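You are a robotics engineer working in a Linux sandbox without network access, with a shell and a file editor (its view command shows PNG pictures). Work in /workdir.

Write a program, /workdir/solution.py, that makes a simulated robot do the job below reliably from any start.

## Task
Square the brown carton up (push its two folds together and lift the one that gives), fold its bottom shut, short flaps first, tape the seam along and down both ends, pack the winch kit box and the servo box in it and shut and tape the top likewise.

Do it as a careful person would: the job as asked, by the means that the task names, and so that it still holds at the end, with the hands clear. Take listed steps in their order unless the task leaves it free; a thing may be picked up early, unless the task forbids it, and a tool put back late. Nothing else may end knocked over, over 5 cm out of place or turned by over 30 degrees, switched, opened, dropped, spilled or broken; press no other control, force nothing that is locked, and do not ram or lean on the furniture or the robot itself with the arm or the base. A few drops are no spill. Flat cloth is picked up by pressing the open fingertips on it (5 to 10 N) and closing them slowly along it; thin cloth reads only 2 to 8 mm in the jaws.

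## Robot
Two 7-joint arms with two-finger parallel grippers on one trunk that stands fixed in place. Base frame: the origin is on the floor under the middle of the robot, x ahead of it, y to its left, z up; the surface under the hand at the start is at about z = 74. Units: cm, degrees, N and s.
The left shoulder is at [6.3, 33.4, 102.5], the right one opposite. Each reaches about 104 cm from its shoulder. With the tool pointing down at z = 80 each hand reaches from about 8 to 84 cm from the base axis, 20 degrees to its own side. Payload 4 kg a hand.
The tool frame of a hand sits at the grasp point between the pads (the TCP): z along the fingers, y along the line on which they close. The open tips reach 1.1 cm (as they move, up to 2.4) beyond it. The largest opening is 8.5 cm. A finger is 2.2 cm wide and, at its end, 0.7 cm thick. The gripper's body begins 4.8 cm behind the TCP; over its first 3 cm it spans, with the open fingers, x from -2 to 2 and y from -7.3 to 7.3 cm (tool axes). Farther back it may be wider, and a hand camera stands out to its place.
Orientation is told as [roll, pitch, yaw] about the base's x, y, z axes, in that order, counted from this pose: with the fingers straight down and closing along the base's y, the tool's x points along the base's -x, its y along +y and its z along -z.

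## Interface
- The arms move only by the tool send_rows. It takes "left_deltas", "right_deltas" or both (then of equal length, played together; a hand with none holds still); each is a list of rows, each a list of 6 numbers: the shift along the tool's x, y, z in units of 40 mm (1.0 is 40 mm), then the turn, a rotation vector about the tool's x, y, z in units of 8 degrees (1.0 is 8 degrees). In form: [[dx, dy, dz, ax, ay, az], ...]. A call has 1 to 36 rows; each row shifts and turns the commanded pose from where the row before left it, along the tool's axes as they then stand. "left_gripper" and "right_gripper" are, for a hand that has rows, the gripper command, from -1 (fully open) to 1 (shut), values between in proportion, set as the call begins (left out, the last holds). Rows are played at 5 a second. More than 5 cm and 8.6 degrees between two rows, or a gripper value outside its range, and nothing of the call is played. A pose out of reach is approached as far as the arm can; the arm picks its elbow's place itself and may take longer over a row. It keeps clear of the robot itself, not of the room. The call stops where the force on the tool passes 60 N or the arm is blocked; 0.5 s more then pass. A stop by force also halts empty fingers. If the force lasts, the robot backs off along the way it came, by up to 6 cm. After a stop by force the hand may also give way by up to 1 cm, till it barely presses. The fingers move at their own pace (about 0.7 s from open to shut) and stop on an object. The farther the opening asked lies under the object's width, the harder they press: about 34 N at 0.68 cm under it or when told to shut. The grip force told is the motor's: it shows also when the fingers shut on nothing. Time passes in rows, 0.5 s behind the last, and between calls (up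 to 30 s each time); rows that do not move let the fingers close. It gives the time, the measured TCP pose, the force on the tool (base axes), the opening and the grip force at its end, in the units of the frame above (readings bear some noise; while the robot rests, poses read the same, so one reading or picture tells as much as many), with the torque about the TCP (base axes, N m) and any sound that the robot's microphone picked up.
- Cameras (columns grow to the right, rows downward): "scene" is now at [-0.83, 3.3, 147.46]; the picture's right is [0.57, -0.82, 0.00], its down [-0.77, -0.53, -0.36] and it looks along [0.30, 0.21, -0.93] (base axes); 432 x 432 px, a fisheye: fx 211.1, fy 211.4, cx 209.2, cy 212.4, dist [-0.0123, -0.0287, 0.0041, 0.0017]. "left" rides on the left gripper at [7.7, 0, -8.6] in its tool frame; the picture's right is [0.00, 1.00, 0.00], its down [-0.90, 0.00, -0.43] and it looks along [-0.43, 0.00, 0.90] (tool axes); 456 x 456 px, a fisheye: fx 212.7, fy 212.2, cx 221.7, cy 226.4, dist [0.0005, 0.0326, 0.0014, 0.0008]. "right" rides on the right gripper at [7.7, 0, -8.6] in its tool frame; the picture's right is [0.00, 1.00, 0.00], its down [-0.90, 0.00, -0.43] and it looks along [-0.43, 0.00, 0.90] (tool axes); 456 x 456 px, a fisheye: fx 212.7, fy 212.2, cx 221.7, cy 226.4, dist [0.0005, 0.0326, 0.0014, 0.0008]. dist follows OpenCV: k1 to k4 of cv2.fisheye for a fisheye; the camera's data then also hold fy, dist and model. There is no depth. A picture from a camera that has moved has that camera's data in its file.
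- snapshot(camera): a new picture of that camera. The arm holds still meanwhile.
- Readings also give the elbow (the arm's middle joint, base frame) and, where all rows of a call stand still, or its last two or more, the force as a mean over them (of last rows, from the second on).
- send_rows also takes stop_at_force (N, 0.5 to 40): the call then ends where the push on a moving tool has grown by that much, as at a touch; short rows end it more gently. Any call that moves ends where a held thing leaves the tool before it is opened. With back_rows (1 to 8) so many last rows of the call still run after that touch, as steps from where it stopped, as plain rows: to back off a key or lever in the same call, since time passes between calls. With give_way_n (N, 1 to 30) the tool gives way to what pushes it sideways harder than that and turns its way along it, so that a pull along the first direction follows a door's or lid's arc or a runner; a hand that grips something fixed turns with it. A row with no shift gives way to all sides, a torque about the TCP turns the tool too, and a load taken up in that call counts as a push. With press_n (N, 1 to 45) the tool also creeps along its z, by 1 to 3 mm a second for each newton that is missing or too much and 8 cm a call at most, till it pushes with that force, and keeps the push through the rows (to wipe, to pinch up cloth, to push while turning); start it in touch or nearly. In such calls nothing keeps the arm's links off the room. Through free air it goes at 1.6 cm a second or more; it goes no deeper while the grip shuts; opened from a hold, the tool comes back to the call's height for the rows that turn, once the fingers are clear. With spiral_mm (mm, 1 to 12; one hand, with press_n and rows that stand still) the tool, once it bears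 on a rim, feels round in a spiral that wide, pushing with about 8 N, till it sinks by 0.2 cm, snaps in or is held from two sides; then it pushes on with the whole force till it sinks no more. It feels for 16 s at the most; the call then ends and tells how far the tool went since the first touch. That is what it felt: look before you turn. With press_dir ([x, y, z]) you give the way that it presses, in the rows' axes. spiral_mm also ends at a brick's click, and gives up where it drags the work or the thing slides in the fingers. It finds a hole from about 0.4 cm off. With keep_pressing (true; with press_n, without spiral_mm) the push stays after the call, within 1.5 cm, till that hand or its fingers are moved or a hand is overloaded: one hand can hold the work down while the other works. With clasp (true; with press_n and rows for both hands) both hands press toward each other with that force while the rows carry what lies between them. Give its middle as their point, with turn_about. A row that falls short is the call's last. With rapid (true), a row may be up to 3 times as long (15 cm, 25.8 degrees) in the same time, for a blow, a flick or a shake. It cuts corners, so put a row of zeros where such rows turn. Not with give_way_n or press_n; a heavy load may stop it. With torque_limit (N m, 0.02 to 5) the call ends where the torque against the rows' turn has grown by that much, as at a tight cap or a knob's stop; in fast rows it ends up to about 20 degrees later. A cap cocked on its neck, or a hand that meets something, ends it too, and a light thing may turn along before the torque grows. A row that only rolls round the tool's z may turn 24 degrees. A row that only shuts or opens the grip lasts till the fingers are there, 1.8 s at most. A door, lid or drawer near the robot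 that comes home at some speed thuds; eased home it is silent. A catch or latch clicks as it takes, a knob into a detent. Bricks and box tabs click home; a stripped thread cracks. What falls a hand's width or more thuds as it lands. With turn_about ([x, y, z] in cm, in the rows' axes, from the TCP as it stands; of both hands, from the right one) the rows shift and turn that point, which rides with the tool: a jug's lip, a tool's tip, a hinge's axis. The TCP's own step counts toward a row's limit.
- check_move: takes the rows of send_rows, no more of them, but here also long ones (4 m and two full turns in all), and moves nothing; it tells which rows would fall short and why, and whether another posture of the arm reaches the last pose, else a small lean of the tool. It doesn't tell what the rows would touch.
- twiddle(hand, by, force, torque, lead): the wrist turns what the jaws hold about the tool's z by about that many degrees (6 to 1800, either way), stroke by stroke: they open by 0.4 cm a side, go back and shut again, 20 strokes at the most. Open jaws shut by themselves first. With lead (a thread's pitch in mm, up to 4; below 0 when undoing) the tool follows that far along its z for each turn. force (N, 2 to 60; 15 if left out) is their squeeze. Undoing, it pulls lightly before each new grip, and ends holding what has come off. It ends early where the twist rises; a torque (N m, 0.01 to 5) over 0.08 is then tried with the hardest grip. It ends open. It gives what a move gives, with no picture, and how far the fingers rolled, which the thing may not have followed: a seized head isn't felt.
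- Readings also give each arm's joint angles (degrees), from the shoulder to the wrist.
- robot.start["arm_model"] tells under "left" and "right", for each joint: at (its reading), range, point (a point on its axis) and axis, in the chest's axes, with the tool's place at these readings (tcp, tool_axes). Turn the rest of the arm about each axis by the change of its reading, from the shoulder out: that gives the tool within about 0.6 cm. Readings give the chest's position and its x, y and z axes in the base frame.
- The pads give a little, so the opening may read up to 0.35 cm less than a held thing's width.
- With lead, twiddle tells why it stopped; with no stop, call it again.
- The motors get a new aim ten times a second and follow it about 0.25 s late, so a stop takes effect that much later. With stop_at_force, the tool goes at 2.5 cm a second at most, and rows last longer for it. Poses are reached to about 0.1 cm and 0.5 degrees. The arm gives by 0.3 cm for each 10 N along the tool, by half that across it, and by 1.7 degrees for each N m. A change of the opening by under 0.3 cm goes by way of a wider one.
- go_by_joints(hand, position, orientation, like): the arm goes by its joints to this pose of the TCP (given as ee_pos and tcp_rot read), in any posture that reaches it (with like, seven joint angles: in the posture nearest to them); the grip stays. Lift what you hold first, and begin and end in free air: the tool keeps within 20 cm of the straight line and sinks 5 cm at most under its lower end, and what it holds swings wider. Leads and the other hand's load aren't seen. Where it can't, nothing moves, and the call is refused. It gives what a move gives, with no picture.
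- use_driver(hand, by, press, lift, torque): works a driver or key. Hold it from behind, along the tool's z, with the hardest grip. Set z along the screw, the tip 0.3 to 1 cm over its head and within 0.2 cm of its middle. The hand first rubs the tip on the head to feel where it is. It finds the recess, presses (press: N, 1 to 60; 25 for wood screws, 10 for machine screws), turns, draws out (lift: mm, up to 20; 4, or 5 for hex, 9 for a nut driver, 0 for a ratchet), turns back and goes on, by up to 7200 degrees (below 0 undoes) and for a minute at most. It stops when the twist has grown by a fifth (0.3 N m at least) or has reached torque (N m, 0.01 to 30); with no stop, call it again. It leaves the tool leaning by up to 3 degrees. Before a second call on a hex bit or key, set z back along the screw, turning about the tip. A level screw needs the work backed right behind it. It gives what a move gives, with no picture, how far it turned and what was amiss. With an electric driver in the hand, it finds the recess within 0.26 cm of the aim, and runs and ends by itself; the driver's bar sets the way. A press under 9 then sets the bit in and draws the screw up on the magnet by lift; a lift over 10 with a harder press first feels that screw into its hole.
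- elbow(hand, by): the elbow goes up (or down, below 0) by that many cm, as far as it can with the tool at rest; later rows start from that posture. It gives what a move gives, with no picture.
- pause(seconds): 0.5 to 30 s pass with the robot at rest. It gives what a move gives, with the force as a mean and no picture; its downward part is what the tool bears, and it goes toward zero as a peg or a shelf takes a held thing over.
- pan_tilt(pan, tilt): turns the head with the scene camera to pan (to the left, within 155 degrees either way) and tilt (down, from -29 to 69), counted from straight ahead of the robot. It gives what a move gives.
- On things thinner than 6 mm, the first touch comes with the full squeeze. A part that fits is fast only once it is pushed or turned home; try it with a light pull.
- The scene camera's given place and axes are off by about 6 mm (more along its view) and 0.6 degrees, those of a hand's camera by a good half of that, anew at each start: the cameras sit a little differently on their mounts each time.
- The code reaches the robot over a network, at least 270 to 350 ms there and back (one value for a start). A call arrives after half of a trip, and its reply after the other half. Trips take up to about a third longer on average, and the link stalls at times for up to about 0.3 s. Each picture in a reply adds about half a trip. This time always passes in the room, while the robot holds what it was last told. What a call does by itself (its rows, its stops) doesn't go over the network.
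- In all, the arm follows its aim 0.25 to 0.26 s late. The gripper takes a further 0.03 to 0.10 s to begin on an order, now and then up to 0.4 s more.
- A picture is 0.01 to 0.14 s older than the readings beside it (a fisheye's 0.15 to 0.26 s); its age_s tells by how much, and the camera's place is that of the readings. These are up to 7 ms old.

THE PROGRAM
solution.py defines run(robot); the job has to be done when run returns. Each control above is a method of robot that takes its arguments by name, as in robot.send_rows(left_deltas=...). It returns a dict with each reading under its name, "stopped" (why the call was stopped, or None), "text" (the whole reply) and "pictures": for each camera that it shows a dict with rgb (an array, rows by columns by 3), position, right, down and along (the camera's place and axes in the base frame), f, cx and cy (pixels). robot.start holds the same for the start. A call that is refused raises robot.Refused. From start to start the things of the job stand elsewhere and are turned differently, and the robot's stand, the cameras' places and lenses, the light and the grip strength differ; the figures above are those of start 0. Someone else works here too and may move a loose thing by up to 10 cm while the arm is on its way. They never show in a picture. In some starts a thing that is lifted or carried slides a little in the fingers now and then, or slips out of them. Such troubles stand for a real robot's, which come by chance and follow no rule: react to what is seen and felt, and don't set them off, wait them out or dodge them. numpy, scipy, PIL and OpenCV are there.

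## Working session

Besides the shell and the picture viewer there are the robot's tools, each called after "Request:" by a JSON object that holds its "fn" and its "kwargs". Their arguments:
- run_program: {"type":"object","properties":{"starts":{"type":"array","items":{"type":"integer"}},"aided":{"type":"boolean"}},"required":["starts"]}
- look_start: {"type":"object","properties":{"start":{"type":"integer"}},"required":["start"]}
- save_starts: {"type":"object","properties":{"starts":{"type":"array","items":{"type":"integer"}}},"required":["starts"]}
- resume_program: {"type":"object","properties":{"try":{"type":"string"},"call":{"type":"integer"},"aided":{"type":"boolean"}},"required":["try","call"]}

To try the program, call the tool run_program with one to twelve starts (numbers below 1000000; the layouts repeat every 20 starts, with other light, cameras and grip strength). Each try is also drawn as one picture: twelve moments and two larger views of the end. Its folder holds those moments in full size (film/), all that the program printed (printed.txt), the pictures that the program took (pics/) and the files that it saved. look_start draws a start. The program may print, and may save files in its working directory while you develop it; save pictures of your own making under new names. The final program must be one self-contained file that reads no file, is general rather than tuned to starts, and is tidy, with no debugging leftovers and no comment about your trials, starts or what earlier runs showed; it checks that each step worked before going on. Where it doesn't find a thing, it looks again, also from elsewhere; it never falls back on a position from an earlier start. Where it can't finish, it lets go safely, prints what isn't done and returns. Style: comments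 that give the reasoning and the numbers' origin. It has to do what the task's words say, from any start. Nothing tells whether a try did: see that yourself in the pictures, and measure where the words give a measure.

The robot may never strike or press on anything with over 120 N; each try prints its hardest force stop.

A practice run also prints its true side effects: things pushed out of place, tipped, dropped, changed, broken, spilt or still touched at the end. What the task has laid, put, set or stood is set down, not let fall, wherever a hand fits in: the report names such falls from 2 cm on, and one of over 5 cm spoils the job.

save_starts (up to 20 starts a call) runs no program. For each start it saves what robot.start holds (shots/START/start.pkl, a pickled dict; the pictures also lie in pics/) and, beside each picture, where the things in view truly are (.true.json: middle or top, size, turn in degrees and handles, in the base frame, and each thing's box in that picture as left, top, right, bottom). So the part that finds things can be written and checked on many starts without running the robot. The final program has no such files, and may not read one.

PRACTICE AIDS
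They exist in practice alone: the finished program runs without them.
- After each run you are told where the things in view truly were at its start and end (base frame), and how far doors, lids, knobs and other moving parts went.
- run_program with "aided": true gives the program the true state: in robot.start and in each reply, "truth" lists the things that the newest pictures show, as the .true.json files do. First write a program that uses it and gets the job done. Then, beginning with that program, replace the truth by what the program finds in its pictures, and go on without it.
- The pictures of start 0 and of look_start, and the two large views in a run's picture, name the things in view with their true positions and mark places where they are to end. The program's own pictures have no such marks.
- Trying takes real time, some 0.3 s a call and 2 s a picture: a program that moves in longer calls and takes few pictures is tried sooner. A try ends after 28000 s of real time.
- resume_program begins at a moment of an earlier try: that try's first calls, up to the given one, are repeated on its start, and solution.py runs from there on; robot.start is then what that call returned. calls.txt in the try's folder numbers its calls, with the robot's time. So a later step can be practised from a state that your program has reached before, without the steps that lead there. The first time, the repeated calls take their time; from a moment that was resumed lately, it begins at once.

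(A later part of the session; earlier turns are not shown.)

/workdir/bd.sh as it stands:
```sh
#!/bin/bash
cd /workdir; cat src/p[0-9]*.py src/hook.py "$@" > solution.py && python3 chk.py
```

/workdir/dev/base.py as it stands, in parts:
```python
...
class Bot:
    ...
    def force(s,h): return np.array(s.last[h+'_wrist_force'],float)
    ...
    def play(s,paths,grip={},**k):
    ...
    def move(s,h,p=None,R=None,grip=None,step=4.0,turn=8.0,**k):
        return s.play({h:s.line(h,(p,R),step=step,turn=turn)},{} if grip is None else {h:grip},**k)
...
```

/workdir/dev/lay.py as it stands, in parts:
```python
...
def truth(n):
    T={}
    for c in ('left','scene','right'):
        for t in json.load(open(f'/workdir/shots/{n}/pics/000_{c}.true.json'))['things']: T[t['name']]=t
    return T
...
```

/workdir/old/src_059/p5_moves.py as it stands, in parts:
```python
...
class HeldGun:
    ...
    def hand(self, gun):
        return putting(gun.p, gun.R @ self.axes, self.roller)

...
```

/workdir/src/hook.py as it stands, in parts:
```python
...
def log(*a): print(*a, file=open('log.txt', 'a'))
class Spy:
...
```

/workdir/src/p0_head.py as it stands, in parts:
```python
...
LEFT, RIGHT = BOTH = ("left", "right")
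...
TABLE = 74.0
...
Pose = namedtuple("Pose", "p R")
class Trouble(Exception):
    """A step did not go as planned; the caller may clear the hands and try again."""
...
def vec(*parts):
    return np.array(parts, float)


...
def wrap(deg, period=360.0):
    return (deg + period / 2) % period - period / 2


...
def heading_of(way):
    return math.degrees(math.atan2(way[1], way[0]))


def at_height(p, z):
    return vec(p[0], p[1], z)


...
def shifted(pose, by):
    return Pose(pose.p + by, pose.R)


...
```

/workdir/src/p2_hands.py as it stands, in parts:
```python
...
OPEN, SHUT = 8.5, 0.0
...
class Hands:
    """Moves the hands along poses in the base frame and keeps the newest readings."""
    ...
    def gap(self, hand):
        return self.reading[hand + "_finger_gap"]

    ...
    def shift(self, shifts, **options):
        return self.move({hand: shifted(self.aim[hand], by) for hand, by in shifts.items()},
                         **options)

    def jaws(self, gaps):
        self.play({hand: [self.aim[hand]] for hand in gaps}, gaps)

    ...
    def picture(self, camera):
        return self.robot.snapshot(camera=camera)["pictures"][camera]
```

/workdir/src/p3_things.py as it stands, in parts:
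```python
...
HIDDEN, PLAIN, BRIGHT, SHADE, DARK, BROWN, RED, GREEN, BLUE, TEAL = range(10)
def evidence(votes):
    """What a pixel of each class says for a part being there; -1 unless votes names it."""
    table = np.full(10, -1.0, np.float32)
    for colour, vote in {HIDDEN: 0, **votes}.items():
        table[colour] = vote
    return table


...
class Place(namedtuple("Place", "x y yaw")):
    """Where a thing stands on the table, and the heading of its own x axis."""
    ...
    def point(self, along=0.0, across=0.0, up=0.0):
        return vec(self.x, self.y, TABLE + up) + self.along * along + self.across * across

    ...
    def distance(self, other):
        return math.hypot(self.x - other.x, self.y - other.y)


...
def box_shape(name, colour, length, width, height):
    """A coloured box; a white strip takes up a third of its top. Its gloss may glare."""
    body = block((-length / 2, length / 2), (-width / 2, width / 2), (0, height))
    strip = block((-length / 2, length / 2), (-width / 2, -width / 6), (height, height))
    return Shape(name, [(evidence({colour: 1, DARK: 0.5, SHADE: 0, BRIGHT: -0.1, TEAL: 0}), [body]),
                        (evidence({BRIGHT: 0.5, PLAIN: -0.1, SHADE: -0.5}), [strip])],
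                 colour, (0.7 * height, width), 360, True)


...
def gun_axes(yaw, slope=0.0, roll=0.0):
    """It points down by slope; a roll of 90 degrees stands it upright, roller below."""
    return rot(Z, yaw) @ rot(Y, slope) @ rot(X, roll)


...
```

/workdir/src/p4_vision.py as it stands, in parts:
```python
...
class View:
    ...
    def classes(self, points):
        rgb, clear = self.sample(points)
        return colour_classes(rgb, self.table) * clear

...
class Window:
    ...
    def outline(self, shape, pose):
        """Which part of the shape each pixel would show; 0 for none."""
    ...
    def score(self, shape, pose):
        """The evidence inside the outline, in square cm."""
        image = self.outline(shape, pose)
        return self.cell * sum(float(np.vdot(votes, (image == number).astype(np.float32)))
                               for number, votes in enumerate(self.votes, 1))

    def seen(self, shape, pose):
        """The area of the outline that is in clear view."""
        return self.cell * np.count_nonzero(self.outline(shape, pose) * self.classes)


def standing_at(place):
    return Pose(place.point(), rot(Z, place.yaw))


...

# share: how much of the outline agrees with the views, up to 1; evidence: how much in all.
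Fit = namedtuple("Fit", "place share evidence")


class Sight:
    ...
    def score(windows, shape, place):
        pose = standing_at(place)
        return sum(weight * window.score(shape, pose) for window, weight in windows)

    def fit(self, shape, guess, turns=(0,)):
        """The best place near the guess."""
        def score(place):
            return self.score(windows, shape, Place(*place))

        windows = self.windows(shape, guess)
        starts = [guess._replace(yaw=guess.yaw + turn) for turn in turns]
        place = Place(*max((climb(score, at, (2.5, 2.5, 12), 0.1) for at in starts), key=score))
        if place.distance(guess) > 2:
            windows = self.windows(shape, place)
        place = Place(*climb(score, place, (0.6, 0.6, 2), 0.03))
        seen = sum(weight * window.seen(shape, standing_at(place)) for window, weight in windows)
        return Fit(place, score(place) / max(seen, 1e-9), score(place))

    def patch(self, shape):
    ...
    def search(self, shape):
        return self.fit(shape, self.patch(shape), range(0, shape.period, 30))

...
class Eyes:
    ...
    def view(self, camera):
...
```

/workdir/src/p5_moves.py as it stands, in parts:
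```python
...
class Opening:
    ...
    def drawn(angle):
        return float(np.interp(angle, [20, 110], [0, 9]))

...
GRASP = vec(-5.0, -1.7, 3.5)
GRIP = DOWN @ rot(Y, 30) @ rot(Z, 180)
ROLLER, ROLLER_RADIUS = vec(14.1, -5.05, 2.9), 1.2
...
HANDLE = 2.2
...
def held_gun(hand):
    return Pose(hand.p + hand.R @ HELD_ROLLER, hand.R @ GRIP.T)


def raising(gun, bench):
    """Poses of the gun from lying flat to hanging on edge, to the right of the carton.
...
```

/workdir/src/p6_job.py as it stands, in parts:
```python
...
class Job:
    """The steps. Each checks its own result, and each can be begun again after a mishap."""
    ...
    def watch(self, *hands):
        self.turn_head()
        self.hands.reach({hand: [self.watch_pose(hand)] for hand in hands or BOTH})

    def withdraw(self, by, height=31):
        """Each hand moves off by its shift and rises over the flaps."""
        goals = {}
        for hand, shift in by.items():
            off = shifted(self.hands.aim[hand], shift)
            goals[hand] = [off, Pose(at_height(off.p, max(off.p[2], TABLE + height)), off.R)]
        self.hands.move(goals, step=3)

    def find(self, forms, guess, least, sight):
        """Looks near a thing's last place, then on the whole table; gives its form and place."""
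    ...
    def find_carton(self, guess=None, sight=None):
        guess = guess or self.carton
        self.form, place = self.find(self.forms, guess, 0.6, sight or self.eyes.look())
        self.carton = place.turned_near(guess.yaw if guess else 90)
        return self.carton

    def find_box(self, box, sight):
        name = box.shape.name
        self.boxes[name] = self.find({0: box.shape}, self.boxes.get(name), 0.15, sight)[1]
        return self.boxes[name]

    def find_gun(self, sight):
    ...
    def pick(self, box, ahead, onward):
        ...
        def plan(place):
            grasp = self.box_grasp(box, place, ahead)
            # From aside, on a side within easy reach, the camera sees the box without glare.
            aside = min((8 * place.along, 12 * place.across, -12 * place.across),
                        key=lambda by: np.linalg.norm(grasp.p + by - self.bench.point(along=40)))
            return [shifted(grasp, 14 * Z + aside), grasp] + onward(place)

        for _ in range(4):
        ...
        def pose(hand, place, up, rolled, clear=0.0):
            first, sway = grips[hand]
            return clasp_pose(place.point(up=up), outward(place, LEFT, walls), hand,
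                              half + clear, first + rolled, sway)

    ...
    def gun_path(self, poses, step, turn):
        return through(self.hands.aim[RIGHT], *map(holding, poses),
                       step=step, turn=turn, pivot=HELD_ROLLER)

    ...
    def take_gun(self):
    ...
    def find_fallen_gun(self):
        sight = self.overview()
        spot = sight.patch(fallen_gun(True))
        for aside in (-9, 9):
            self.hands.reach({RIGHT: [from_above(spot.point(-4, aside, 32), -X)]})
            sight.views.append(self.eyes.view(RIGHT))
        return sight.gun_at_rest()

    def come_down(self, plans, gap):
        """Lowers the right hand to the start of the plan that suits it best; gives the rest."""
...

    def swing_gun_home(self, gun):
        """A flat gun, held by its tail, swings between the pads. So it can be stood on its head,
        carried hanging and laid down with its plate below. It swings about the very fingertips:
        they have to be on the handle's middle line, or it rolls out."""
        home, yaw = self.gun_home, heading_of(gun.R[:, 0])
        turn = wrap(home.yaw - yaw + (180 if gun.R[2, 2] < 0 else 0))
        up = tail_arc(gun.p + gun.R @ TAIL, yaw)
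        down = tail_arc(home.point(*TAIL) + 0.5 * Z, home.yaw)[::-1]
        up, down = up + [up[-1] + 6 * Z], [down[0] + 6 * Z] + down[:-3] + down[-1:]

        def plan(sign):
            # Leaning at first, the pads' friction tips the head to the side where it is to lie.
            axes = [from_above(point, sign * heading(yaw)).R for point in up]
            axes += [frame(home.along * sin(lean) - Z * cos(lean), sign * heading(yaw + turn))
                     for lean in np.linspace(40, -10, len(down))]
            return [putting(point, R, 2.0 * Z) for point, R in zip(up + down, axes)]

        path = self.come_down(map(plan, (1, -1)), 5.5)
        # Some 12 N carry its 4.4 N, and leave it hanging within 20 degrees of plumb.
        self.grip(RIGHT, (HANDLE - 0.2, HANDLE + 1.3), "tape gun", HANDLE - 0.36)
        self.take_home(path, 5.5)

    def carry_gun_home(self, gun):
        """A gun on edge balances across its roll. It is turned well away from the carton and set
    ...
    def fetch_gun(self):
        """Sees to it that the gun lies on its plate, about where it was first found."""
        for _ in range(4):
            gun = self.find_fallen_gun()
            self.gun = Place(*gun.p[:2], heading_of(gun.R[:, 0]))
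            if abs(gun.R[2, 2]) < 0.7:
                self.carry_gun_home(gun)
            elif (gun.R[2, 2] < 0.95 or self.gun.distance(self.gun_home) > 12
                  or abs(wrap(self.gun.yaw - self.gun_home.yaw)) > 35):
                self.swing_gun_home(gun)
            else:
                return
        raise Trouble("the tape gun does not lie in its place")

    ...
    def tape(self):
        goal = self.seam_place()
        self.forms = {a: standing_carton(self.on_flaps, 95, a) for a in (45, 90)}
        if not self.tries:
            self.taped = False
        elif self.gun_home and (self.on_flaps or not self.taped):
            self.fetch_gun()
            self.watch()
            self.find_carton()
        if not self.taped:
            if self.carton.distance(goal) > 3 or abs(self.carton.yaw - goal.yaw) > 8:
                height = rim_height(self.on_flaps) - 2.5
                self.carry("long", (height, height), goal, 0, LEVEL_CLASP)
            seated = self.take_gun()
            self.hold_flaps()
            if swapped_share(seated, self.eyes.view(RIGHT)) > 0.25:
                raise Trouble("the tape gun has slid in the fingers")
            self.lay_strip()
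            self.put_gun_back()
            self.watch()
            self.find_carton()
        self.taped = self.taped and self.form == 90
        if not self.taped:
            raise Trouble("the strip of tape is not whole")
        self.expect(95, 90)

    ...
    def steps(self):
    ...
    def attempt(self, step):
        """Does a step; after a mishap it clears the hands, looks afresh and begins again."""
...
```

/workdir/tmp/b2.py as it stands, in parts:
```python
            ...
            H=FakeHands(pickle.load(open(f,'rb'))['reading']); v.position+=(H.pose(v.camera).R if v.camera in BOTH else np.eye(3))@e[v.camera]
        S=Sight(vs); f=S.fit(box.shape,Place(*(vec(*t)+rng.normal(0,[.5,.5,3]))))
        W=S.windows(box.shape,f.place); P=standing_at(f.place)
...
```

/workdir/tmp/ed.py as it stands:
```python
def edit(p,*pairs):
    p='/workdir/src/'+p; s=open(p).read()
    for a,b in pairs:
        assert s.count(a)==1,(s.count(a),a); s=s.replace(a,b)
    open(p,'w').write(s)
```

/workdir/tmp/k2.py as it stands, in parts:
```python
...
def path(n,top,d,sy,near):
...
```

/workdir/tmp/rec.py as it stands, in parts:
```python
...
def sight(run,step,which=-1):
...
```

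```bash
cd /workdir && python3 - <<'E'
import sys; sys.path.insert(0,'tmp')
from ed import edit
edit('p3_things.py',('''    """A coloured box; a white strip takes up a third of its top. Its gloss may glare."""
''','''    """A coloured box, whose gloss may glare. A white strip takes up a third of its top; burnt out
    beside a bluish table, it passes for brown."""
'''),("evidence({BRIGHT: 0.5, PLAIN: -0.1, SHADE: -0.5})","evidence({BRIGHT: 0.5, PLAIN: -0.1, BROWN: -0.1, SHADE: -0.5})"))
edit('p4_vision.py',('''    def seen(self, shape, pose):
        """The area of the outline that is in clear view."""
        return self.cell * np.count_nonzero(self.outline(shape, pose) * self.classes)
''','''    def areas(self, shape, pose):
        """The area of each colour class inside the outline."""
        return self.cell * np.bincount(self.classes[self.outline(shape, pose) > 0], minlength=10)
'''),('''# share: how much of the outline agrees with the views, up to 1; evidence: how much in all.
Fit = namedtuple("Fit", "place share evidence")
''','''# share: how much of the outline agrees with the views, up to 1; evidence: how much in all;
# coloured: the share of it that shows the thing's main colour.
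Fit = namedtuple("Fit", "place share evidence coloured")
'''),('''        seen = sum(weight * window.seen(shape, standing_at(place)) for window, weight in windows)
        return Fit(place, score(place) / max(seen, 1e-9), score(place))
''','''        areas = sum(weight * window.areas(shape, standing_at(place)) for window, weight in windows)
        seen = max(areas.sum() - areas[HIDDEN], 1e-9)
        return Fit(place, score(place) / seen, score(place), areas[shape.colour] / seen)
'''))
edit('p6_job.py',('''        name = box.shape.name
        self.boxes[name] = self.find({0: box.shape}, self.boxes.get(name), 0.15, sight)[1]
        return self.boxes[name]
''','''        """Six tenths of a box show its colour, but glare can bleach half of that. So a poor fit
        holds only if it is the best on the whole table."""
        name = box.shape.name
        fit = sight.fit(box.shape, self.boxes[name]) if name in self.boxes else None
        if not fit or fit.share < 0.25:
            fit = sight.search(box.shape)
        if fit.coloured < 0.15:
            raise Trouble(f"the {name} is not seen")
        self.boxes[name] = fit.place
        return fit.place
'''),('''            return [shifted(grasp, 14 * Z + aside), grasp] + onward(place)
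''','''            elsewhere = vec(-4, 3, 2) * (self.tries % 3)
            return [shifted(grasp, 14 * Z + aside + elsewhere), grasp] + onward(place)
'''))
E
sed -i 's/^        col=sum.*/        col=f.coloured/; s/f=S.fit(box.shape,Place(\*(vec(\*t)+rng.normal(0,\[.5,.5,3\]))))/f=S.search(box.shape) if len(sys.argv)>1 else S.fit(box.shape,Place(*(vec(*t)+rng.normal(0,[.5,.5,3]))))/' tmp/b2.py; python3 tmp/b2.py > tmp/o1.txt & python3 tmp/b2.py s > tmp/o2.txt; wait; cat tmp/o1.txt; echo; cat tmp/o2.txt
```

```text
kind 0 64 share/col min,5%,med [[0.33, 0.41, 0.54], [0.43, 0.45, 0.61]] err med,95,max [[0.14, 0.32, 0.56], [0.2, 0.68, 0.95], [0.73, 2.27, 2.71]]
     [0.33 0.44 0.12 0.48 0.91 0.  ] 073_start70 7 winch
     [0.34 0.58 0.05 0.26 0.77 0.  ] 072_start53 7 winch
     [0.37 0.45 0.42 0.78 0.72 0.  ] 071_start45 6 winch
kind 1 94 share/col min,5%,med [[0.11, 0.32, 0.53], [0.32, 0.38, 0.57]] err med,95,max [[0.1, 0.29, 0.4], [0.13, 0.36, 0.46], [0.63, 2.59, 5.25]]
     [0.11 0.36 0.14 0.44 2.44 0.  ] 079_start1002 12 winch
     [0.2  0.34 0.3  0.36 2.77 0.  ] 079_start102 12 winch
     [0.28 0.32 0.11 0.13 1.77 0.  ] 079_start122 12 winch
kind 2 75 share/col min,5%,med [[0.19, 0.32, 0.47], [0.41, 0.48, 0.56]] err med,95,max [[0.07, 0.29, 0.49], [0.09, 0.23, 0.25], [0.69, 1.65, 2.57]]
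     [0.19 0.45 0.08 0.11 0.55 0.  ] 072_start59 224 winch
     [0.22 0.41 0.08 0.09 0.36 0.  ] 072_start59 17 winch
     [0.29 0.49 0.16 0.02 2.57 0.  ] 079_start111 23 servo

kind 0 64 share/col min,5%,med [[0.34, 0.4, 0.53], [0.44, 0.46, 0.61]] err med,95,max [[0.13, 0.39, 0.57], [0.19, 0.7, 0.96], [0.7, 2.1, 2.77]]
     [0.34 0.58 0.07 0.21 1.32 0.  ] 072_start53 7 winch
     [0.37 0.46 0.36 0.72 0.13 0.  ] 071_start45 6 winch
     [0.39 0.54 0.07 0.49 0.37 0.  ] 073_start70 7 winch
kind 1 94 share/col min,5%,med [[0.14, 0.32, 0.53], [0.32, 0.38, 0.57]] err med,95,max [[0.11, 0.27, 0.4], [0.12, 0.38, 0.55], [0.7, 2.37, 4.25]]
     [0.14 0.38 0.23 0.46 3.11 0.  ] 079_start1002 12 winch
     [0.22 0.35 0.28 0.37 2.47 0.  ] 079_start102 12 winch
     [0.27 0.45 0.07 0.29 4.25 0.  ] 079_start1002 20 servo
kind 2 75 share/col min,5%,med [[0.25, 0.34, 0.46], [0.47, 0.49, 0.56]] err med,95,max [[0.09, 0.3, 0.53], [0.1, 1.79, 2.19], [0.66, 178.64, 179.87]]
     [  0.25   0.47   0.08   1.91 178.62   0.  ] 072_start59 17 winch
     [  0.27   0.5    0.21   1.84 179.87   0.  ] 072_start59 224 winch
     [0.32 0.5  0.1  0.06 0.17 0.  ] 073_start46 364 winch
```

```bash
cd /workdir && python3 - <<'E'
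import sys; sys.path.insert(0,'tmp')
from ed import edit
edit('p6_job.py',("sight.fit(box.shape, self.boxes[name]) if","sight.fit(box.shape, self.boxes[name], (0, 180)) if"))
E
cat > src/x_drop.py <<'E'
def run(robot):
    r=Spy(robot); H=Hands(r); H.loaded.add(RIGHT)
    def trace(tag):
        H.picture(RIGHT); t=r.seen.get('red tape gun'); G=held_gun(H.pose(RIGHT))
        if not t: log(tag,'unseen'); return
        o=G.p-G.R@ROLLER
        log('T',tag,'roller',G.p,'centre',G.R.T@(np.array(t['centre'])-o)-vec(0,0,2.9),'handle',G.R.T@(np.array(t['handles'][0])-o)-vec(-9.3,-1.7,2.9),'tilt',t['tilt'],'F',H.force(RIGHT),'T',H.reading['right_ft_torque'],'gap',H.gap(RIGHT),'grip',H.reading['right_grip_force'])
    log(robot.start['text'])
    trace('start')
E
./bd.sh src/x_drop.py
```

```text
checked
```

Request:
{"fn": "resume_program", "kwargs": {"try": "078_start1007", "call": 177, "aided": true}}

```text
start 1007: the program ran to its end; ended at 414 s after 1 calls; force stops 0; side effects: carton is still touched; carton front top is still touched; tape gun is still touched; picture: runs/080_start1007/film.png
truly, at the start (base frame, cm): winch kit box middle [44.0, 14.3, 76.2], turned 142.0 degrees; brown carton inside top [41.8, -5.5, 81.8], turned -103.0 degrees; servo box middle [59.4, 15.9, 75.8], turned 103.0 degrees; brown carton back top flap middle [51.4, -23.1, 75.1], turned to 0.0 degrees (shut 90.0, open 0.0); brown carton back wall middle [42.7, -21.1, 75.1], turned to 178.0 degrees (shut 90.0, open 0.0); brown carton front top flap middle [54.8, -8.5, 74.2], turned to 0.0 degrees (shut 90.0, open 0.0); brown carton back bottom flap middle [34.1, -19.0, 75.1], turned to 0.0 degrees (shut 90.0, open 0.0); brown carton left top flap middle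 [55.2, -5.0, 74.8], turned to 0.0 degrees (shut 90.0, open 0.0); brown carton left wall middle [47.0, -3.1, 74.8], turned to 2.0 degrees (shut 90.0, open 0.0); brown carton front bottom flap middle [37.5, -4.4, 74.2], turned to 0.0 degrees (shut 90.0, open 0.0); carton leaflet middle [79.8, -26.2, 87.3], turned -86.0 degrees; brown carton left bottom flap middle [38.7, -1.1, 74.8], turned to 0.0 degrees (shut 90.0, open 0.0); red tape gun middle [48.9, -51.4, 76.9], turned 5.0 degrees
truly, at the end (base frame, cm): winch kit box middle [44.2, 19.9, 76.2], turned 141.0 degrees; brown carton inside top [17.5, -4.2, 86.2], turned -90.0 degrees; servo box middle [59.4, 15.9, 75.8], turned 103.0 degrees; red tape gun middle [70.2, -42.0, 82.2], turned -42.0 degrees; carton leaflet middle [82.2, -24.1, 87.3], turned -81.0 degrees; teal club t-shirt middle [80.4, -65.6, 77.5]; brown carton back bottom flap middle [19.9, -4.8, 91.1], turned to 53.0 degrees (shut 90.0, open 0.0); brown carton back wall middle [26.4, -4.8, 86.5], turned to 92.6 degrees (shut 90.0, open 0.0)
truly, parts that move: brown carton back top flap turns from 90 (shut) to 0 (open) degrees: 0 at the start, -1.9 to 1 on the way, 0.5 at the end; brown carton back wall turns from 90 (shut) to 0 (open) degrees: 178 at the start, 45 to 178 on the way, 92.6 at the end; brown carton front top flap turns from 90 (shut) to 0 (open) degrees: 0 at the start, -0.2 to 4 on the way, 1.2 at the end; brown carton back bottom flap turns from 90 (shut) to 0 (open) degrees: 0 at the start, 0 to 90.3 on the way, 53 at the end; brown carton left top flap turns from 90 (shut) to 0 (open) degrees: 0 at the start, 0 to 0.8 on the way, 0.7 at the end; brown carton left wall turns from 90 (shut) to 0 (open) degrees: 2 at the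 start, 2 to 135 on the way, 87.4 at the end; brown carton front bottom flap turns from 90 (shut) to 0 (open) degrees: 0 at the start, -0.1 to 90.4 on the way, 52.7 at the end; brown carton left bottom flap turns from 90 (shut) to 0 (open) degrees: 0 at the start, 0 to 171.8 on the way, 94.1 at the end
```

```bash
cd /workdir; grep -v "^truth" runs/080*/log.txt | cut -c1-400
```

```text
time_s: 413.0
left_ee_pos: [44.06, 20.03, 118.42]
left_tcp_rot: [-0.2, -39.5, -90.4]
left_wrist_force: [0.2, 0.0, 0.2]
left_ft_torque: [0.02, -0.01, -0.01]
left_finger_gap: 7.04
left_grip_force: 0.1
left_joint angles: [-34.2, 12.6, -31.1, 81.7, -32.9, 90.7, -85.4]
left_elbow: [13.25, 38.4, 143.44]
right_ee_pos: [64.73, -38.85, 81.72]
right_tcp_rot: [-81.3, -18.7, 172.9]
right_wrist_force: [-1.2, -1.4, 6.5]
right_ft_torque: [-1.2, -1.24, -0.25]
right_finger_gap: 2.29
right_grip_force: 33.8
right_joint angles: [-41.4, 89.8, -30.5, 39.5, -37.9, 97.5, 16.2]
right_elbow: [36.99, -61.1, 102.64]
right joints allow a turn about the tool's z of: [190.0, -180.0]
chest position: [-0.01, 0.02, 102.49]
chest axes: [[1.0, 0.0, 0.0002], [0.0, 1.0, -0.0001], [-0.0002, 0.0001, 1.0]]
head pan, tilt: [-10.0, 54.9]
T start roller [ 78.77 -50.11  74.48] centre [0.95 0.19 0.38] handle [ 1.07 -0.16 -0.59] tilt 73 F [-1.2 -1.4  6.5] T [-1.2, -1.24, -0.25] gap 2.29 grip 33.8
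```

```bash
cd /workdir && python3 - <<'E'
import sys; sys.path.insert(0,'tmp')
from ed import edit
edit('p6_job.py',('''    def swing_gun_home(self, gun):
''','''    def draw_gun_home(self, gun):
        """A flat gun's tail may lie too near the carton for the hand. So it is taken by the head
        of its handle and drawn along the table."""
        hands, home = self.hands, self.gun_home
        ends = ((at_height(gun.p + gun.R @ GRASP, TABLE + GRASP[2]), self.gun.yaw),
                (home.point(*GRASP) + 0.2 * Z, home.yaw))
        # Less aslant than for taping, the camera clears the side plate too, should that be up.
        path = self.come_down([[Pose(point, gun_axes(yaw, -8) @ GRIP) for point, yaw in ends]], 5.5)
        hands.jaws({RIGHT: SHUT})
        if abs(hands.gap(RIGHT) - HANDLE) > 1:
            raise Trouble("the tape gun is not in the fingers")
        hands.move({RIGHT: path}, step=1.5, turn=4)
        hands.jaws({RIGHT: 5.5})
        self.withdraw({RIGHT: 5 * Z}, 22)

    def swing_gun_home(self, gun):
'''),('''        """Sees to it that the gun lies on its plate, about where it was first found."""
        for _ in range(4):
            gun = self.find_fallen_gun()
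            self.gun = Place(*gun.p[:2], heading_of(gun.R[:, 0]))
            if abs(gun.R[2, 2]) < 0.7:
                self.carry_gun_home(gun)
            elif (gun.R[2, 2] < 0.95 or self.gun.distance(self.gun_home) > 12
                  or abs(wrap(self.gun.yaw - self.gun_home.yaw)) > 35):
                self.swing_gun_home(gun)
            else:
                return
''','''        """Sees to it that the gun lies on its plate, where it was first found."""
        for _ in range(5):
            gun = self.find_fallen_gun()
            self.gun, hub_up = Place(*gun.p[:2], heading_of(gun.R[:, 0])), gun.R[2, 2]
            turned = abs(wrap(self.gun.yaw - self.gun_home.yaw))
            in_place = self.gun.distance(self.gun_home) < 4.5 and turned < 25
            if in_place and hub_up > 0.95:
                return
            if abs(hub_up) < 0.7:
                self.carry_gun_home(gun)
            elif in_place or abs(hub_up) < 0.95 or turned > 120 or self.gun.y > self.carton.y - 10:
                # It lies upside down or on something, or would sweep the carton if drawn.
                self.swing_gun_home(gun)
            else:
                self.draw_gun_home(gun)
'''),("        elif self.gun_home and (self.on_flaps or not self.taped):\n","        elif self.gun_home:\n"))
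E
cat > src/x_fall.py <<'E'
def print(*a, **k):
    import builtins
    if 'file' in k: builtins.print(*a, **k)
    else: log('PRINT', *a)
def run(robot):
    r=Spy(robot); r.verbose=False
    job=Job(r); H=job.hands
    for i,(name,step) in enumerate(job.steps()[:6]):
        r.tag=f's{i:02d}'
        if not job.attempt(step): log('FAILED',name); return
    rng=np.random.default_rng(int(job.gun.x*100))
    def T():
        t=r.truth['red tape gun']; return t['centre'],t['yaw'],t['tilt']
    for m in ('draw_gun_home','swing_gun_home','carry_gun_home'):
        def w(gun,m=m):
            t=r.truth['red tape gun']
            log('  DO',m,'#',r.n,*T(),'handle err',np.round(gun.p+gun.R@vec(-9.3,-1.7,2.9)-t['handles'][0],1),'yaw',round(job.gun.yaw),'up',round(gun.R[2,2],2)); getattr(Job,m)(job,gun)
        setattr(job,m,w)
    log('CARTON',job.carton,'GUN',job.gun)
    for k in range(4):
        r.tag=f'd{k}'; job.tries=0; r.verbose=False
        try:
            job.take_gun()
            flat,*rolled,hanging=raising(job.gun_home,job.bench)
            path=job.gun_path([shifted(rolled[-1],8*Z),shifted(rolled[-1],2*Z)],2,4)
            cut=int(rng.integers(0,7)); H.play({RIGHT:path[:len(path)-cut]})
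            H.loaded.clear(); H.jaws({RIGHT:3.6}); H.shift({RIGHT:-6*H.pose(RIGHT).R[:,2]+3*Z},gaps={RIGHT:6})
        except Trouble as e: log('early',e); cut=-1
        def step():
            if not job.tries: raise Trouble('dropped')
            job.fetch_gun(); job.watch(); job.find_carton()
        log('DROP',k,cut,'#',r.n); r.verbose=True
        ok=job.attempt(step); log('RESULT',ok,*T(),'t',r.last['time_s'],job.carton)
        if not ok: return
E
./bd.sh src/x_fall.py; awk 'length>100' src/p*.py
```

```text
checked
```

Request:
{"fn": "run_program", "kwargs": {"starts": [1007,100,104,123], "aided": true}}

```text
start 1007: the program ran to its end; ended at 810 s after 357 calls; force stops 0; side effects: none; picture: runs/081_start1007/film.png
truly, at the start (base frame, cm): winch kit box middle [44.0, 14.3, 76.2], turned 142.0 degrees; brown carton inside top [41.8, -5.5, 81.8], turned -103.0 degrees; servo box middle [59.4, 15.9, 75.8], turned 103.0 degrees; brown carton back top flap middle [51.4, -23.1, 75.1], turned to 0.0 degrees (shut 90.0, open 0.0); brown carton back wall middle [42.7, -21.1, 75.1], turned to 178.0 degrees (shut 90.0, open 0.0); brown carton front top flap middle [54.8, -8.5, 74.2], turned to 0.0 degrees (shut 90.0, open 0.0); brown carton back bottom flap middle [34.1, -19.0, 75.1], turned to 0.0 degrees (shut 90.0, open 0.0); brown carton left top flap middle [55.2, -5.0, 74.8], turned to 0.0 degrees (shut 90.0, open 0.0); brown carton left wall middle [47.0, -3.1, 74.8], turned to 2.0 degrees (shut 90.0, open 0.0); brown carton front bottom flap middle [37.5, -4.4, 74.2], turned to 0.0 degrees (shut 90.0, open 0.0); carton leaflet middle [79.8, -26.2, 87.3], turned -86.0 degrees; brown carton left bottom flap middle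 [38.7, -1.1, 74.8], turned to 0.0 degrees (shut 90.0, open 0.0); red tape gun middle [48.9, -51.4, 76.9], turned 5.0 degrees
truly, at the end (base frame, cm): brown carton middle [45.6, -21.2, 86.6], turned 5.0 degrees; winch kit box middle [44.1, 20.1, 76.2], turned 141.0 degrees; brown carton inside top [44.9, -13.6, 91.1], turned 5.0 degrees; servo box middle [59.4, 15.9, 75.8], turned 103.0 degrees; brown carton back bottom flap middle [45.0, -8.5, 94.4], turned to 44.6 degrees (shut 90.0, open 0.0); brown carton front bottom flap middle [45.3, -18.5, 94.4], turned to 45.5 degrees (shut 90.0, open 0.0); brown carton back wall middle [44.8, -5.9, 86.6], turned to 92.5 degrees (shut 90.0, open 0.0); brown carton left bottom flap middle [37.9, -14.4, 91.1], turned to 92.7 degrees (shut 90.0, open 0.0); brown carton right bottom flap middle [52.5, -12.7, 91.1], turned to 92.7 degrees (shut 90.0, open 0.0); brown carton left wall middle [34.1, -14.6, 86.6], turned to 87.5 degrees (shut 90.0, open 0.0); brown carton back top flap middle [44.8, -6.0, 77.8], turned to 1.7 degrees (shut 90.0, open 0.0); brown carton front top flap middle [45.6, -21.2, 77.8], turned to 0.6 degrees (shut 90.0, open 0.0); red tape gun middle [48.5, -51.4, 76.9], turned 6.0 degrees; brown carton left top flap middle [34.1, -14.6, 78.2], turned to 0.0 degrees (shut 90.0, open 0.0); brown carton right top flap middle [56.3, -12.5, 78.2], turned to -0.0 degrees (shut 90.0, open 0.0)
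truly, parts that move: brown carton back top flap turns from 90 (shut) to 0 (open) degrees: 0 at the start, 0 to 1.7 on the way, 1.7 at the end; brown carton back wall turns from 90 (shut) to 0 (open) degrees: 178 at the start, 45.1 to 178 on the way, 92.5 at the end; brown carton front top flap turns from 90 (shut) to 0 (open) degrees: 0 at the start, 0 to 0.7 on the way, 0.6 at the end; brown carton back bottom flap turns from 90 (shut) to 0 (open) degrees: 0 at the start, 0 to 88.5 on the way, 44.6 at the end; brown carton left top flap turns from 90 (shut) to 0 (open) degrees: 0 at the start, 0 to 0 on the way, 0 at the end; brown carton left wall turns from 90 (shut) to 0 (open) degrees: 2 at the start, 2 to 134.9 on the way, 87.5 at the end; brown carton front bottom flap turns from 90 (shut) to 0 (open) degrees: 0 at the start, -0.2 to 90.4 on the way, 45.5 at the end; brown carton left bottom flap turns from 90 (shut) to 0 (open) degrees: 0 at the start, 0 to 169.7 on the way, 92.7 at the end

start 100: the program ran to its end; ended at 794 s after 325 calls; force stops 0; side effects: none; picture: runs/081_start100/film.png
truly, at the start (base frame, cm): winch kit box middle [68.0, 20.4, 76.2], turned -49.0 degrees; brown carton inside top [54.0, 1.8, 81.8], turned -113.0 degrees; servo box middle [49.6, 26.9, 75.8], turned -49.0 degrees; brown carton back wall middle [52.3, -13.7, 75.1], turned to 178.0 degrees (shut 90.0, open 0.0); brown carton back top flap middle [60.4, -17.2, 75.1], turned to 0.0 degrees (shut 90.0, open 0.0); brown carton back bottom flap middle [44.1, -10.3, 75.1], turned to 0.0 degrees (shut 90.0, open 0.0); brown carton front top flap middle [66.3, -3.4, 74.2], turned to 0.0 degrees (shut 90.0, open 0.0); red tape gun middle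 [54.3, -36.1, 76.9], turned -14.0 degrees; brown carton front bottom flap middle [49.9, 3.5, 74.2], turned to 0.0 degrees (shut 90.0, open 0.0); brown carton left wall middle [59.5, 3.3, 74.8], turned to 2.0 degrees (shut 90.0, open 0.0); brown carton left top flap middle [67.3, 0.0, 74.8], turned to 0.0 degrees (shut 90.0, open 0.0); brown carton left bottom flap middle [51.7, 6.6, 74.8], turned to 0.0 degrees (shut 90.0, open 0.0); carton leaflet middle [88.0, -19.4, 87.3], turned -88.0 degrees
truly, at the end (base frame, cm): brown carton middle [44.8, -19.7, 86.6], turned 8.0 degrees; winch kit box middle [68.0, 20.4, 76.2], turned -49.0 degrees; brown carton inside top [43.7, -12.1, 91.1], turned 8.0 degrees; servo box middle [49.6, 26.9, 75.8], turned -49.0 degrees; brown carton back bottom flap middle [43.6, -7.1, 94.4], turned to 44.4 degrees (shut 90.0, open 0.0); brown carton front bottom flap middle [44.4, -17.1, 94.4], turned to 45.4 degrees (shut 90.0, open 0.0); brown carton back wall middle [43.2, -4.5, 86.6], turned to 92.6 degrees (shut 90.0, open 0.0); brown carton left bottom flap middle [36.7, -13.3, 91.0], turned to 95.3 degrees (shut 90.0, open 0.0); brown carton right bottom flap middle [51.3, -10.9, 91.2], turned to 91.2 degrees (shut 90.0, open 0.0); brown carton left wall middle [32.9, -13.7, 86.6], turned to 87.4 degrees (shut 90.0, open 0.0); brown carton back top flap middle [43.2, -4.4, 77.8], turned to -0.5 degrees (shut 90.0, open 0.0); brown carton front top flap middle [44.8, -19.7, 77.8], turned to 1.1 degrees (shut 90.0, open 0.0); red tape gun middle [55.9, -36.6, 76.9], turned -14.0 degrees; brown carton left top flap middle [32.9, -13.7, 78.2], turned to 0.0 degrees (shut 90.0, open 0.0); brown carton right top flap middle [55.1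, -10.5, 78.2], turned to -0.0 degrees (shut 90.0, open 0.0)
truly, parts that move: brown carton back wall turns from 90 (shut) to 0 (open) degrees: 178 at the start, 45 to 178 on the way, 92.6 at the end; brown carton back top flap turns from 90 (shut) to 0 (open) degrees: 0 at the start, -0.6 to 0.2 on the way, -0.5 at the end; brown carton back bottom flap turns from 90 (shut) to 0 (open) degrees: 0 at the start, 0 to 88.6 on the way, 44.4 at the end; brown carton front top flap turns from 90 (shut) to 0 (open) degrees: 0 at the start, -0.1 to 1.6 on the way, 1.1 at the end; brown carton front bottom flap turns from 90 (shut) to 0 (open) degrees: 0 at the start, -0.1 to 90.2 on the way, 45.4 at the end; brown carton left wall turns from 90 (shut) to 0 (open) degrees: 2 at the start, 2 to 135 on the way, 87.4 at the end; brown carton left top flap turns from 90 (shut) to 0 (open) degrees: 0 at the start, 0 to 0 on the way, 0 at the end; brown carton left bottom flap turns from 90 (shut) to 0 (open) degrees: 0 at the start, 0 to 172 on the way, 95.3 at the end

start 104: the program ran to its end; ended at 754 s after 333 calls; force stops 0; side effects: none; picture: runs/081_start104/film.png
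truly, at the start (base frame, cm): brown carton middle [39.5, -11.0, 74.2], turned -90.0 degrees; winch kit box middle [34.7, 18.0, 76.2], turned -5.0 degrees; brown carton inside top [35.0, -11.0, 81.8], turned -90.0 degrees; servo box middle [46.9, 9.5, 75.8], turned -21.0 degrees; brown carton back top flap middle [48.4, -26.0, 75.1], turned to 0.0 degrees (shut 90.0, open 0.0); brown carton back wall middle [39.5, -26.0, 75.1], turned to 178.0 degrees (shut 90.0, open 0.0); carton leaflet middle [67.5, -18.5, 87.3], turned -90.0 degrees; teal club t-shirt middle [70.1, 23.2, 77.8]; brown carton back bottom flap middle [30.6, -26.0, 75.1], turned to 0.0 degrees (shut 90.0, open 0.0); brown carton front top flap middle [48.4, -11.0, 74.2], turned to 0.0 degrees (shut 90.0, open 0.0); brown carton left top flap middle [48.0, -7.5, 74.8], turned to 0.0 degrees (shut 90.0, open 0.0); brown carton left wall middle [39.5, -7.5, 74.8], turned to 2.0 degrees (shut 90.0, open 0.0); red tape gun middle [40.5, -51.5, 76.9], turned 0.0 degrees; brown carton front bottom flap middle [30.6, -11.0, 74.2], turned to 0.0 degrees (shut 90.0, open 0.0); brown carton left bottom flap middle [31.0, -7.5, 74.8], turned to 0.0 degrees (shut 90.0, open 0.0)
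truly, at the end (base frame, cm): brown carton middle [42.0, -21.3, 86.6], turned 5.0 degrees; winch kit box middle [34.7, 18.0, 76.2], turned -5.0 degrees; brown carton inside top [41.4, -13.7, 91.1], turned 5.0 degrees; servo box middle [50.1, 16.9, 75.8], turned -21.0 degrees; brown carton back bottom flap middle [41.6, -8.6, 94.4], turned to 44.6 degrees (shut 90.0, open 0.0); brown carton front bottom flap middle [41.8, -18.6, 94.4], turned to 46.0 degrees (shut 90.0, open 0.0); brown carton back wall middle [41.4, -6.0, 86.6], turned to 92.6 degrees (shut 90.0, open 0.0); brown carton left bottom flap middle [34.3, -14.4, 91.1], turned to 92.9 degrees (shut 90.0, open 0.0); brown carton right bottom flap middle [49.0, -12.9, 91.2], turned to 91.9 degrees (shut 90.0, open 0.0); brown carton left wall middle [30.5, -14.5, 86.6], turned to 87.4 degrees (shut 90.0, open 0.0); brown carton back top flap middle [41.4, -6.0, 77.8], turned to 1.1 degrees (shut 90.0, open 0.0); red tape gun middle [40.5, -51.4, 76.9], turned 0.0 degrees; brown carton front top flap middle [42.0, -21.3, 77.8], turned to 0.7 degrees (shut 90.0, open 0.0); brown carton left top flap middle [30.5, -14.5, 78.2], turned to 0.0 degrees (shut 90.0, open 0.0); brown carton right top flap middle [52.8, -12.7, 78.2], turned to -0.0 degrees (shut 90.0, open 0.0)
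truly, parts that move: brown carton back top flap turns from 90 (shut) to 0 (open) degrees: 0 at the start, -0.3 to 1.1 on the way, 1.1 at the end; brown carton back wall turns from 90 (shut) to 0 (open) degrees: 178 at the start, 45 to 178 on the way, 92.6 at the end; brown carton back bottom flap turns from 90 (shut) to 0 (open) degrees: 0 at the start, 0 to 88.8 on the way, 44.6 at the end; brown carton front top flap turns from 90 (shut) to 0 (open) degrees: 0 at the start, 0 to 1.4 on the way, 0.7 at the end; brown carton left top flap turns from 90 (shut) to 0 (open) degrees: 0 at the start, 0 to 0 on the way, 0 at the end; brown carton left wall turns from 90 (shut) to 0 (open) degrees: 2 at the start, 2 to 135 on the way, 87.4 at the end; brown carton front bottom flap turns from 90 (shut) to 0 (open) degrees: 0 at the start, -0.5 to 90.4 on the way, 46 at the end; brown carton left bottom flap turns from 90 (shut) to 0 (open) degrees: 0 at the start, 0 to 170.6 on the way, 92.9 at the end

start 123: the program ran to its end; ended at 631 s after 281 calls; force stops 0; side effects: none; picture: runs/081_start123/film.png
truly, at the start (base frame, cm): winch kit box middle [44.1, 13.5, 76.2], turned 13.0 degrees; brown carton inside top [46.4, -20.5, 81.8], turned -94.0 degrees; servo box middle [63.0, 11.5, 75.8], turned -165.0 degrees; red tape gun middle [54.0, -55.6, 76.9], turned 20.0 degrees; brown carton back top flap middle [58.6, -36.5, 75.1], turned to 0.0 degrees (shut 90.0, open 0.0); brown carton back wall middle [49.7, -35.8, 75.1], turned to 178.0 degrees (shut 90.0, open 0.0); brown carton back bottom flap middle [40.8, -35.1, 75.1], turned to 0.0 degrees (shut 90.0, open 0.0); brown carton front top flap middle [59.7, -21.6, 74.2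], turned to 0.0 degrees (shut 90.0, open 0.0); brown carton left top flap middle [59.6, -18.0, 74.8], turned to 0.0 degrees (shut 90.0, open 0.0); brown carton left wall middle [51.1, -17.4, 74.8], turned to 2.0 degrees (shut 90.0, open 0.0); brown carton left bottom flap middle [42.7, -16.7, 74.8], turned to 0.0 degrees (shut 90.0, open 0.0); carton leaflet middle [88.2, -30.7, 87.3], turned -105.0 degrees; brown carton front bottom flap middle [42.0, -20.2, 74.2], turned to 0.0 degrees (shut 90.0, open 0.0); teal club t-shirt middle [85.4, -70.6, 77.5]
truly, at the end (base frame, cm): brown carton middle [45.4, -22.7, 86.6], turned 5.0 degrees; winch kit box middle [44.0, 20.0, 76.2], turned 13.0 degrees; brown carton inside top [44.8, -15.0, 91.1], turned 5.0 degrees; servo box middle [63.0, 11.5, 75.8], turned -165.0 degrees; red tape gun middle [54.7, -57.1, 76.9], turned 27.0 degrees; teal club t-shirt middle [85.4, -70.6, 77.5]; folded club t-shirt middle [54.0, -91.3, 77.1], turned -89.0 degrees; folded club t-shirt middle [54.9, -90.8, 75.0], turned -91.0 degrees; brown carton front top flap middle [45.4, -22.5, 77.8], turned to 2.0 degrees (shut 90.0, open 0.0); brown carton front bottom flap middle [45.2, -19.9, 94.4], turned to 45.9 degrees (shut 90.0, open 0.0); carton leaflet middle [89.1, -30.7, 87.3], turned -102.0 degrees; brown carton back bottom flap middle [44.7, -10.0, 94.5], turned to 44.2 degrees (shut 90.0, open 0.0); brown carton right wall middle [56.1, -14.1, 86.6], turned to 88.8 degrees (shut 90.0, open 0.0); brown carton right bottom flap middle [52.3, -14.3, 90.8], turned to 97.2 degrees (shut 90.0, open 0.0)
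truly, parts that move: brown carton back top flap turns from 90 (shut) to 0 (open) degrees: 0 at the start, -0.9 to 0.3 on the way, -0.4 at the end; brown carton back wall turns from 90 (shut) to 0 (open) degrees: 178 at the start, 45 to 178 on the way, 91.2 at the end; brown carton back bottom flap turns from 90 (shut) to 0 (open) degrees: 0 at the start, 0 to 87.7 on the way, 44.2 at the end; brown carton front top flap turns from 90 (shut) to 0 (open) degrees: 0 at the start, 0 to 3 on the way, 2 at the end; brown carton left top flap turns from 90 (shut) to 0 (open) degrees: 0 at the start, 0 to 0 on the way, 0 at the end; brown carton left wall turns from 90 (shut) to 0 (open) degrees: 2 at the start, 2 to 135 on the way, 88.8 at the end; brown carton left bottom flap turns from 90 (shut) to 0 (open) degrees: 0 at the start, 0 to 168.7 on the way, 91.5 at the end; brown carton front bottom flap turns from 90 (shut) to 0 (open) degrees: 0 at the start, -0.3 to 90.4 on the way, 45.9 at the end
```

```bash
cd /workdir; for d in runs/081_*; do echo $d; grep -v "^  #" $d/log.txt | sed 's/np.float64//g' | cut -c1-200; done
```

```text
runs/081_start100
CARTON Place(x=(44.195635083381376), y=(-12.851190905202634), yaw=(4.042232669469001)) GUN Place(x=(54.33280565153545), y=(-36.21243259014422), yaw=(346.16969861519493))
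DROP 0 2 # 118
PRINT Trouble: dropped.
  DO draw_gun_home # 134 [48.3, -37.9, 76.9] -35.0 0 handle err [ 0.  -0.2  0. ] yaw -34 up 1.0
RESULT True [54.2, -36.0, 76.9] -14.0 0 t 363.4 Place(x=(44.0894684518914), y=(-12.840131458099513), yaw=(4.468684458261919))
DROP 1 0 # 173
PRINT Trouble: dropped.
  DO draw_gun_home # 189 [49.3, -34.7, 76.9] -5.0 0 handle err [ 0.1 -0.2 -0.3] yaw -4 up 1.0
RESULT True [54.3, -36.1, 76.9] -14.0 0 t 499.9 Place(x=(44.181805068006334), y=(-12.88640808820122), yaw=(4.098664922578763))
DROP 2 3 # 228
PRINT Trouble: dropped.
  DO draw_gun_home # 244 [47.6, -39.6, 76.9] -29.0 0 handle err [ 0.1 -0.2 -0.2] yaw -28 up 1.0
RESULT True [54.3, -36.1, 76.9] -13.0 0 t 637.7 Place(x=(44.0871122502828), y=(-12.824047441342111), yaw=(4.2526867610458225))
DROP 3 5 # 283
PRINT Trouble: dropped.
  DO swing_gun_home # 299 [66.7, -37.6, 76.9] 125.0 0 handle err [ 0.1 -0.2 -0.7] yaw 126 up 1.0
RESULT True [55.9, -36.6, 76.9] -14.0 0 t 792.5 Place(x=(43.49766363803304), y=(-12.088978965310984), yaw=(7.853229158707947))
runs/081_start1007
CARTON Place(x=(44.7472883578023), y=(-13.486774819449609), yaw=(3.380020572426673)) GUN Place(x=(48.810730679917185), y=(-51.24787740978925), yaw=(5.596243744555785))
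DROP 0 5 # 152
PRINT Trouble: dropped.
  DO swing_gun_home # 169 [55.3, -26.9, 76.9] -158.0 0 handle err [-0.1  0.1 -0. ] yaw -158 up 1.0
RESULT True [49.2, -51.3, 76.9] 6.0 0 t 456.0 Place(x=(45.07014532707981), y=(-13.389792984636825), yaw=(4.505519042721744))
DROP 1 3 # 213
PRINT Trouble: dropped.
  DO draw_gun_home # 228 [51.2, -37.4, 76.9] -28.0 0 handle err [ 0.1 -0.1 -0.1] yaw -27 up 1.0
RESULT True [48.7, -51.3, 76.9] 6.0 0 t 574.2 Place(x=(45.14675476902632), y=(-13.355107878482048), yaw=(3.982547532353877))
DROP 2 5 # 265
PRINT Trouble: dropped.
  DO carry_gun_home # 280 [69.4, -47.9, 78.9] 158.0 90 handle err [-0.4  0.2  0.2] yaw 158 up -0.04
RESULT True [47.8, -51.2, 76.9] -17.0 0 t 690.5 Place(x=(45.14110592940803), y=(-13.420704040581127), yaw=(4.234798809350636))
DROP 3 0 # 321
PRINT Trouble: dropped.
  DO draw_gun_home # 336 [50.7, -39.1, 76.9] -12.0 0 handle err [ 0.2  0.  -0.2] yaw -11 up 1.0
RESULT True [48.5, -51.4, 76.9] 6.0 0 t 808.1 Place(x=(45.144328072839436), y=(-13.362717438214005), yaw=(3.7083912544194675))
runs/081_start104
CARTON Place(x=(41.77773686734911), y=(-13.443075531778764), yaw=(4.085762825076941)) GUN Place(x=(40.70402634418857), y=(-51.61732390855132), yaw=(360.53315277327295))
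DROP 0 1 # 134
PRINT Trouble: dropped.
  DO draw_gun_home # 151 [44.6, -37.1, 76.9] -47.0 0 handle err [ 0.1 -0.3 -0.3] yaw -46 up 1.0
RESULT True [40.6, -51.5, 76.9] 0.0 0 t 381.7 Place(x=(41.97074335097733), y=(-13.441019101194664), yaw=(2.7348673974474167))
DROP 1 5 # 188
PRINT Trouble: dropped.
  DO swing_gun_home # 203 [56.8, -62.3, 76.8] -150.0 179 handle err [-0.1 -0.6 -0.5] yaw -150 up -1.0
RESULT True [40.8, -51.1, 76.9] 0.0 0 t 510.9 Place(x=(41.918200425057066), y=(-13.43241837260303), yaw=(2.908340697007489))
DROP 2 3 # 244
PRINT Trouble: dropped.
  DO draw_gun_home # 259 [38.2, -39.1, 76.9] -29.0 0 handle err [ 0.  -0.3 -0.4] yaw -28 up 1.0
RESULT True [40.6, -51.4, 76.9] 0.0 0 t 633.5 Place(x=(41.969198953349974), y=(-13.485455882298258), yaw=(3.091558870870884))
DROP 3 0 # 296
PRINT Trouble: dropped.
  DO draw_gun_home # 312 [41.9, -36.6, 76.9] -38.0 0 handle err [ 0.1 -0.3 -0. ] yaw -37 up 1.0
RESULT True [40.5, -51.4, 76.9] 0.0 0 t 751.9 Place(x=(41.93028288163301), y=(-13.429702656404753), yaw=(3.111198162143296))
runs/081_start123
CARTON Place(x=(44.522637076387184), y=(-15.22530245354828), yaw=(3.321378678017396)) GUN Place(x=(53.95756121406925), y=(-55.8688980033937), yaw=(380.53050413603444))
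DROP 0 1 # 137
PRINT Trouble: dropped.
  DO draw_gun_home # 153 [49.0, -37.9, 76.9] -32.0 0 handle err [-0.  -0.2  0.1] yaw -31 up 0.99
RESULT True [54.1, -55.9, 76.9] 20.0 0 t 390.3 Place(x=(44.57555603598867), y=(-15.11410009762288), yaw=(3.2726585886239405))
DROP 1 1 # 191
PRINT Trouble: dropped.
  DO draw_gun_home # 206 [50.4, -36.5, 76.9] -46.0 0 handle err [ 0.  -0.2 -0.3] yaw -45 up 1.0
RESULT True [54.1, -55.8, 76.9] 20.0 0 t 518.0 Place(x=(44.545212907789555), y=(-15.149269188692747), yaw=(3.275540630491136))
DROP 2 6 # 244
PRINT Trouble: dropped.
  DO carry_gun_home # 259 [62.8, -48.4, 80.0] 176.0 90 handle err [-0.3 -0.1 -0. ] yaw 176 up -0.04
PRINT Trouble: the right hand fell 11 cm short.
PRINT Trouble: the right hand fell 19 cm short.
PRINT Trouble: the right hand fell 19 cm short.
PRINT Trouble: the right hand fell 18 cm short.
PRINT Trouble: the right hand fell 17 cm short.
PRINT Trouble: the right hand fell 17 cm short.
RESULT False [62.8, -48.4, 80.0] 176.0 90 t 630.4 Place(x=(44.60292383468032), y=(-15.080983911110451), yaw=(3.1298265546029285))
```

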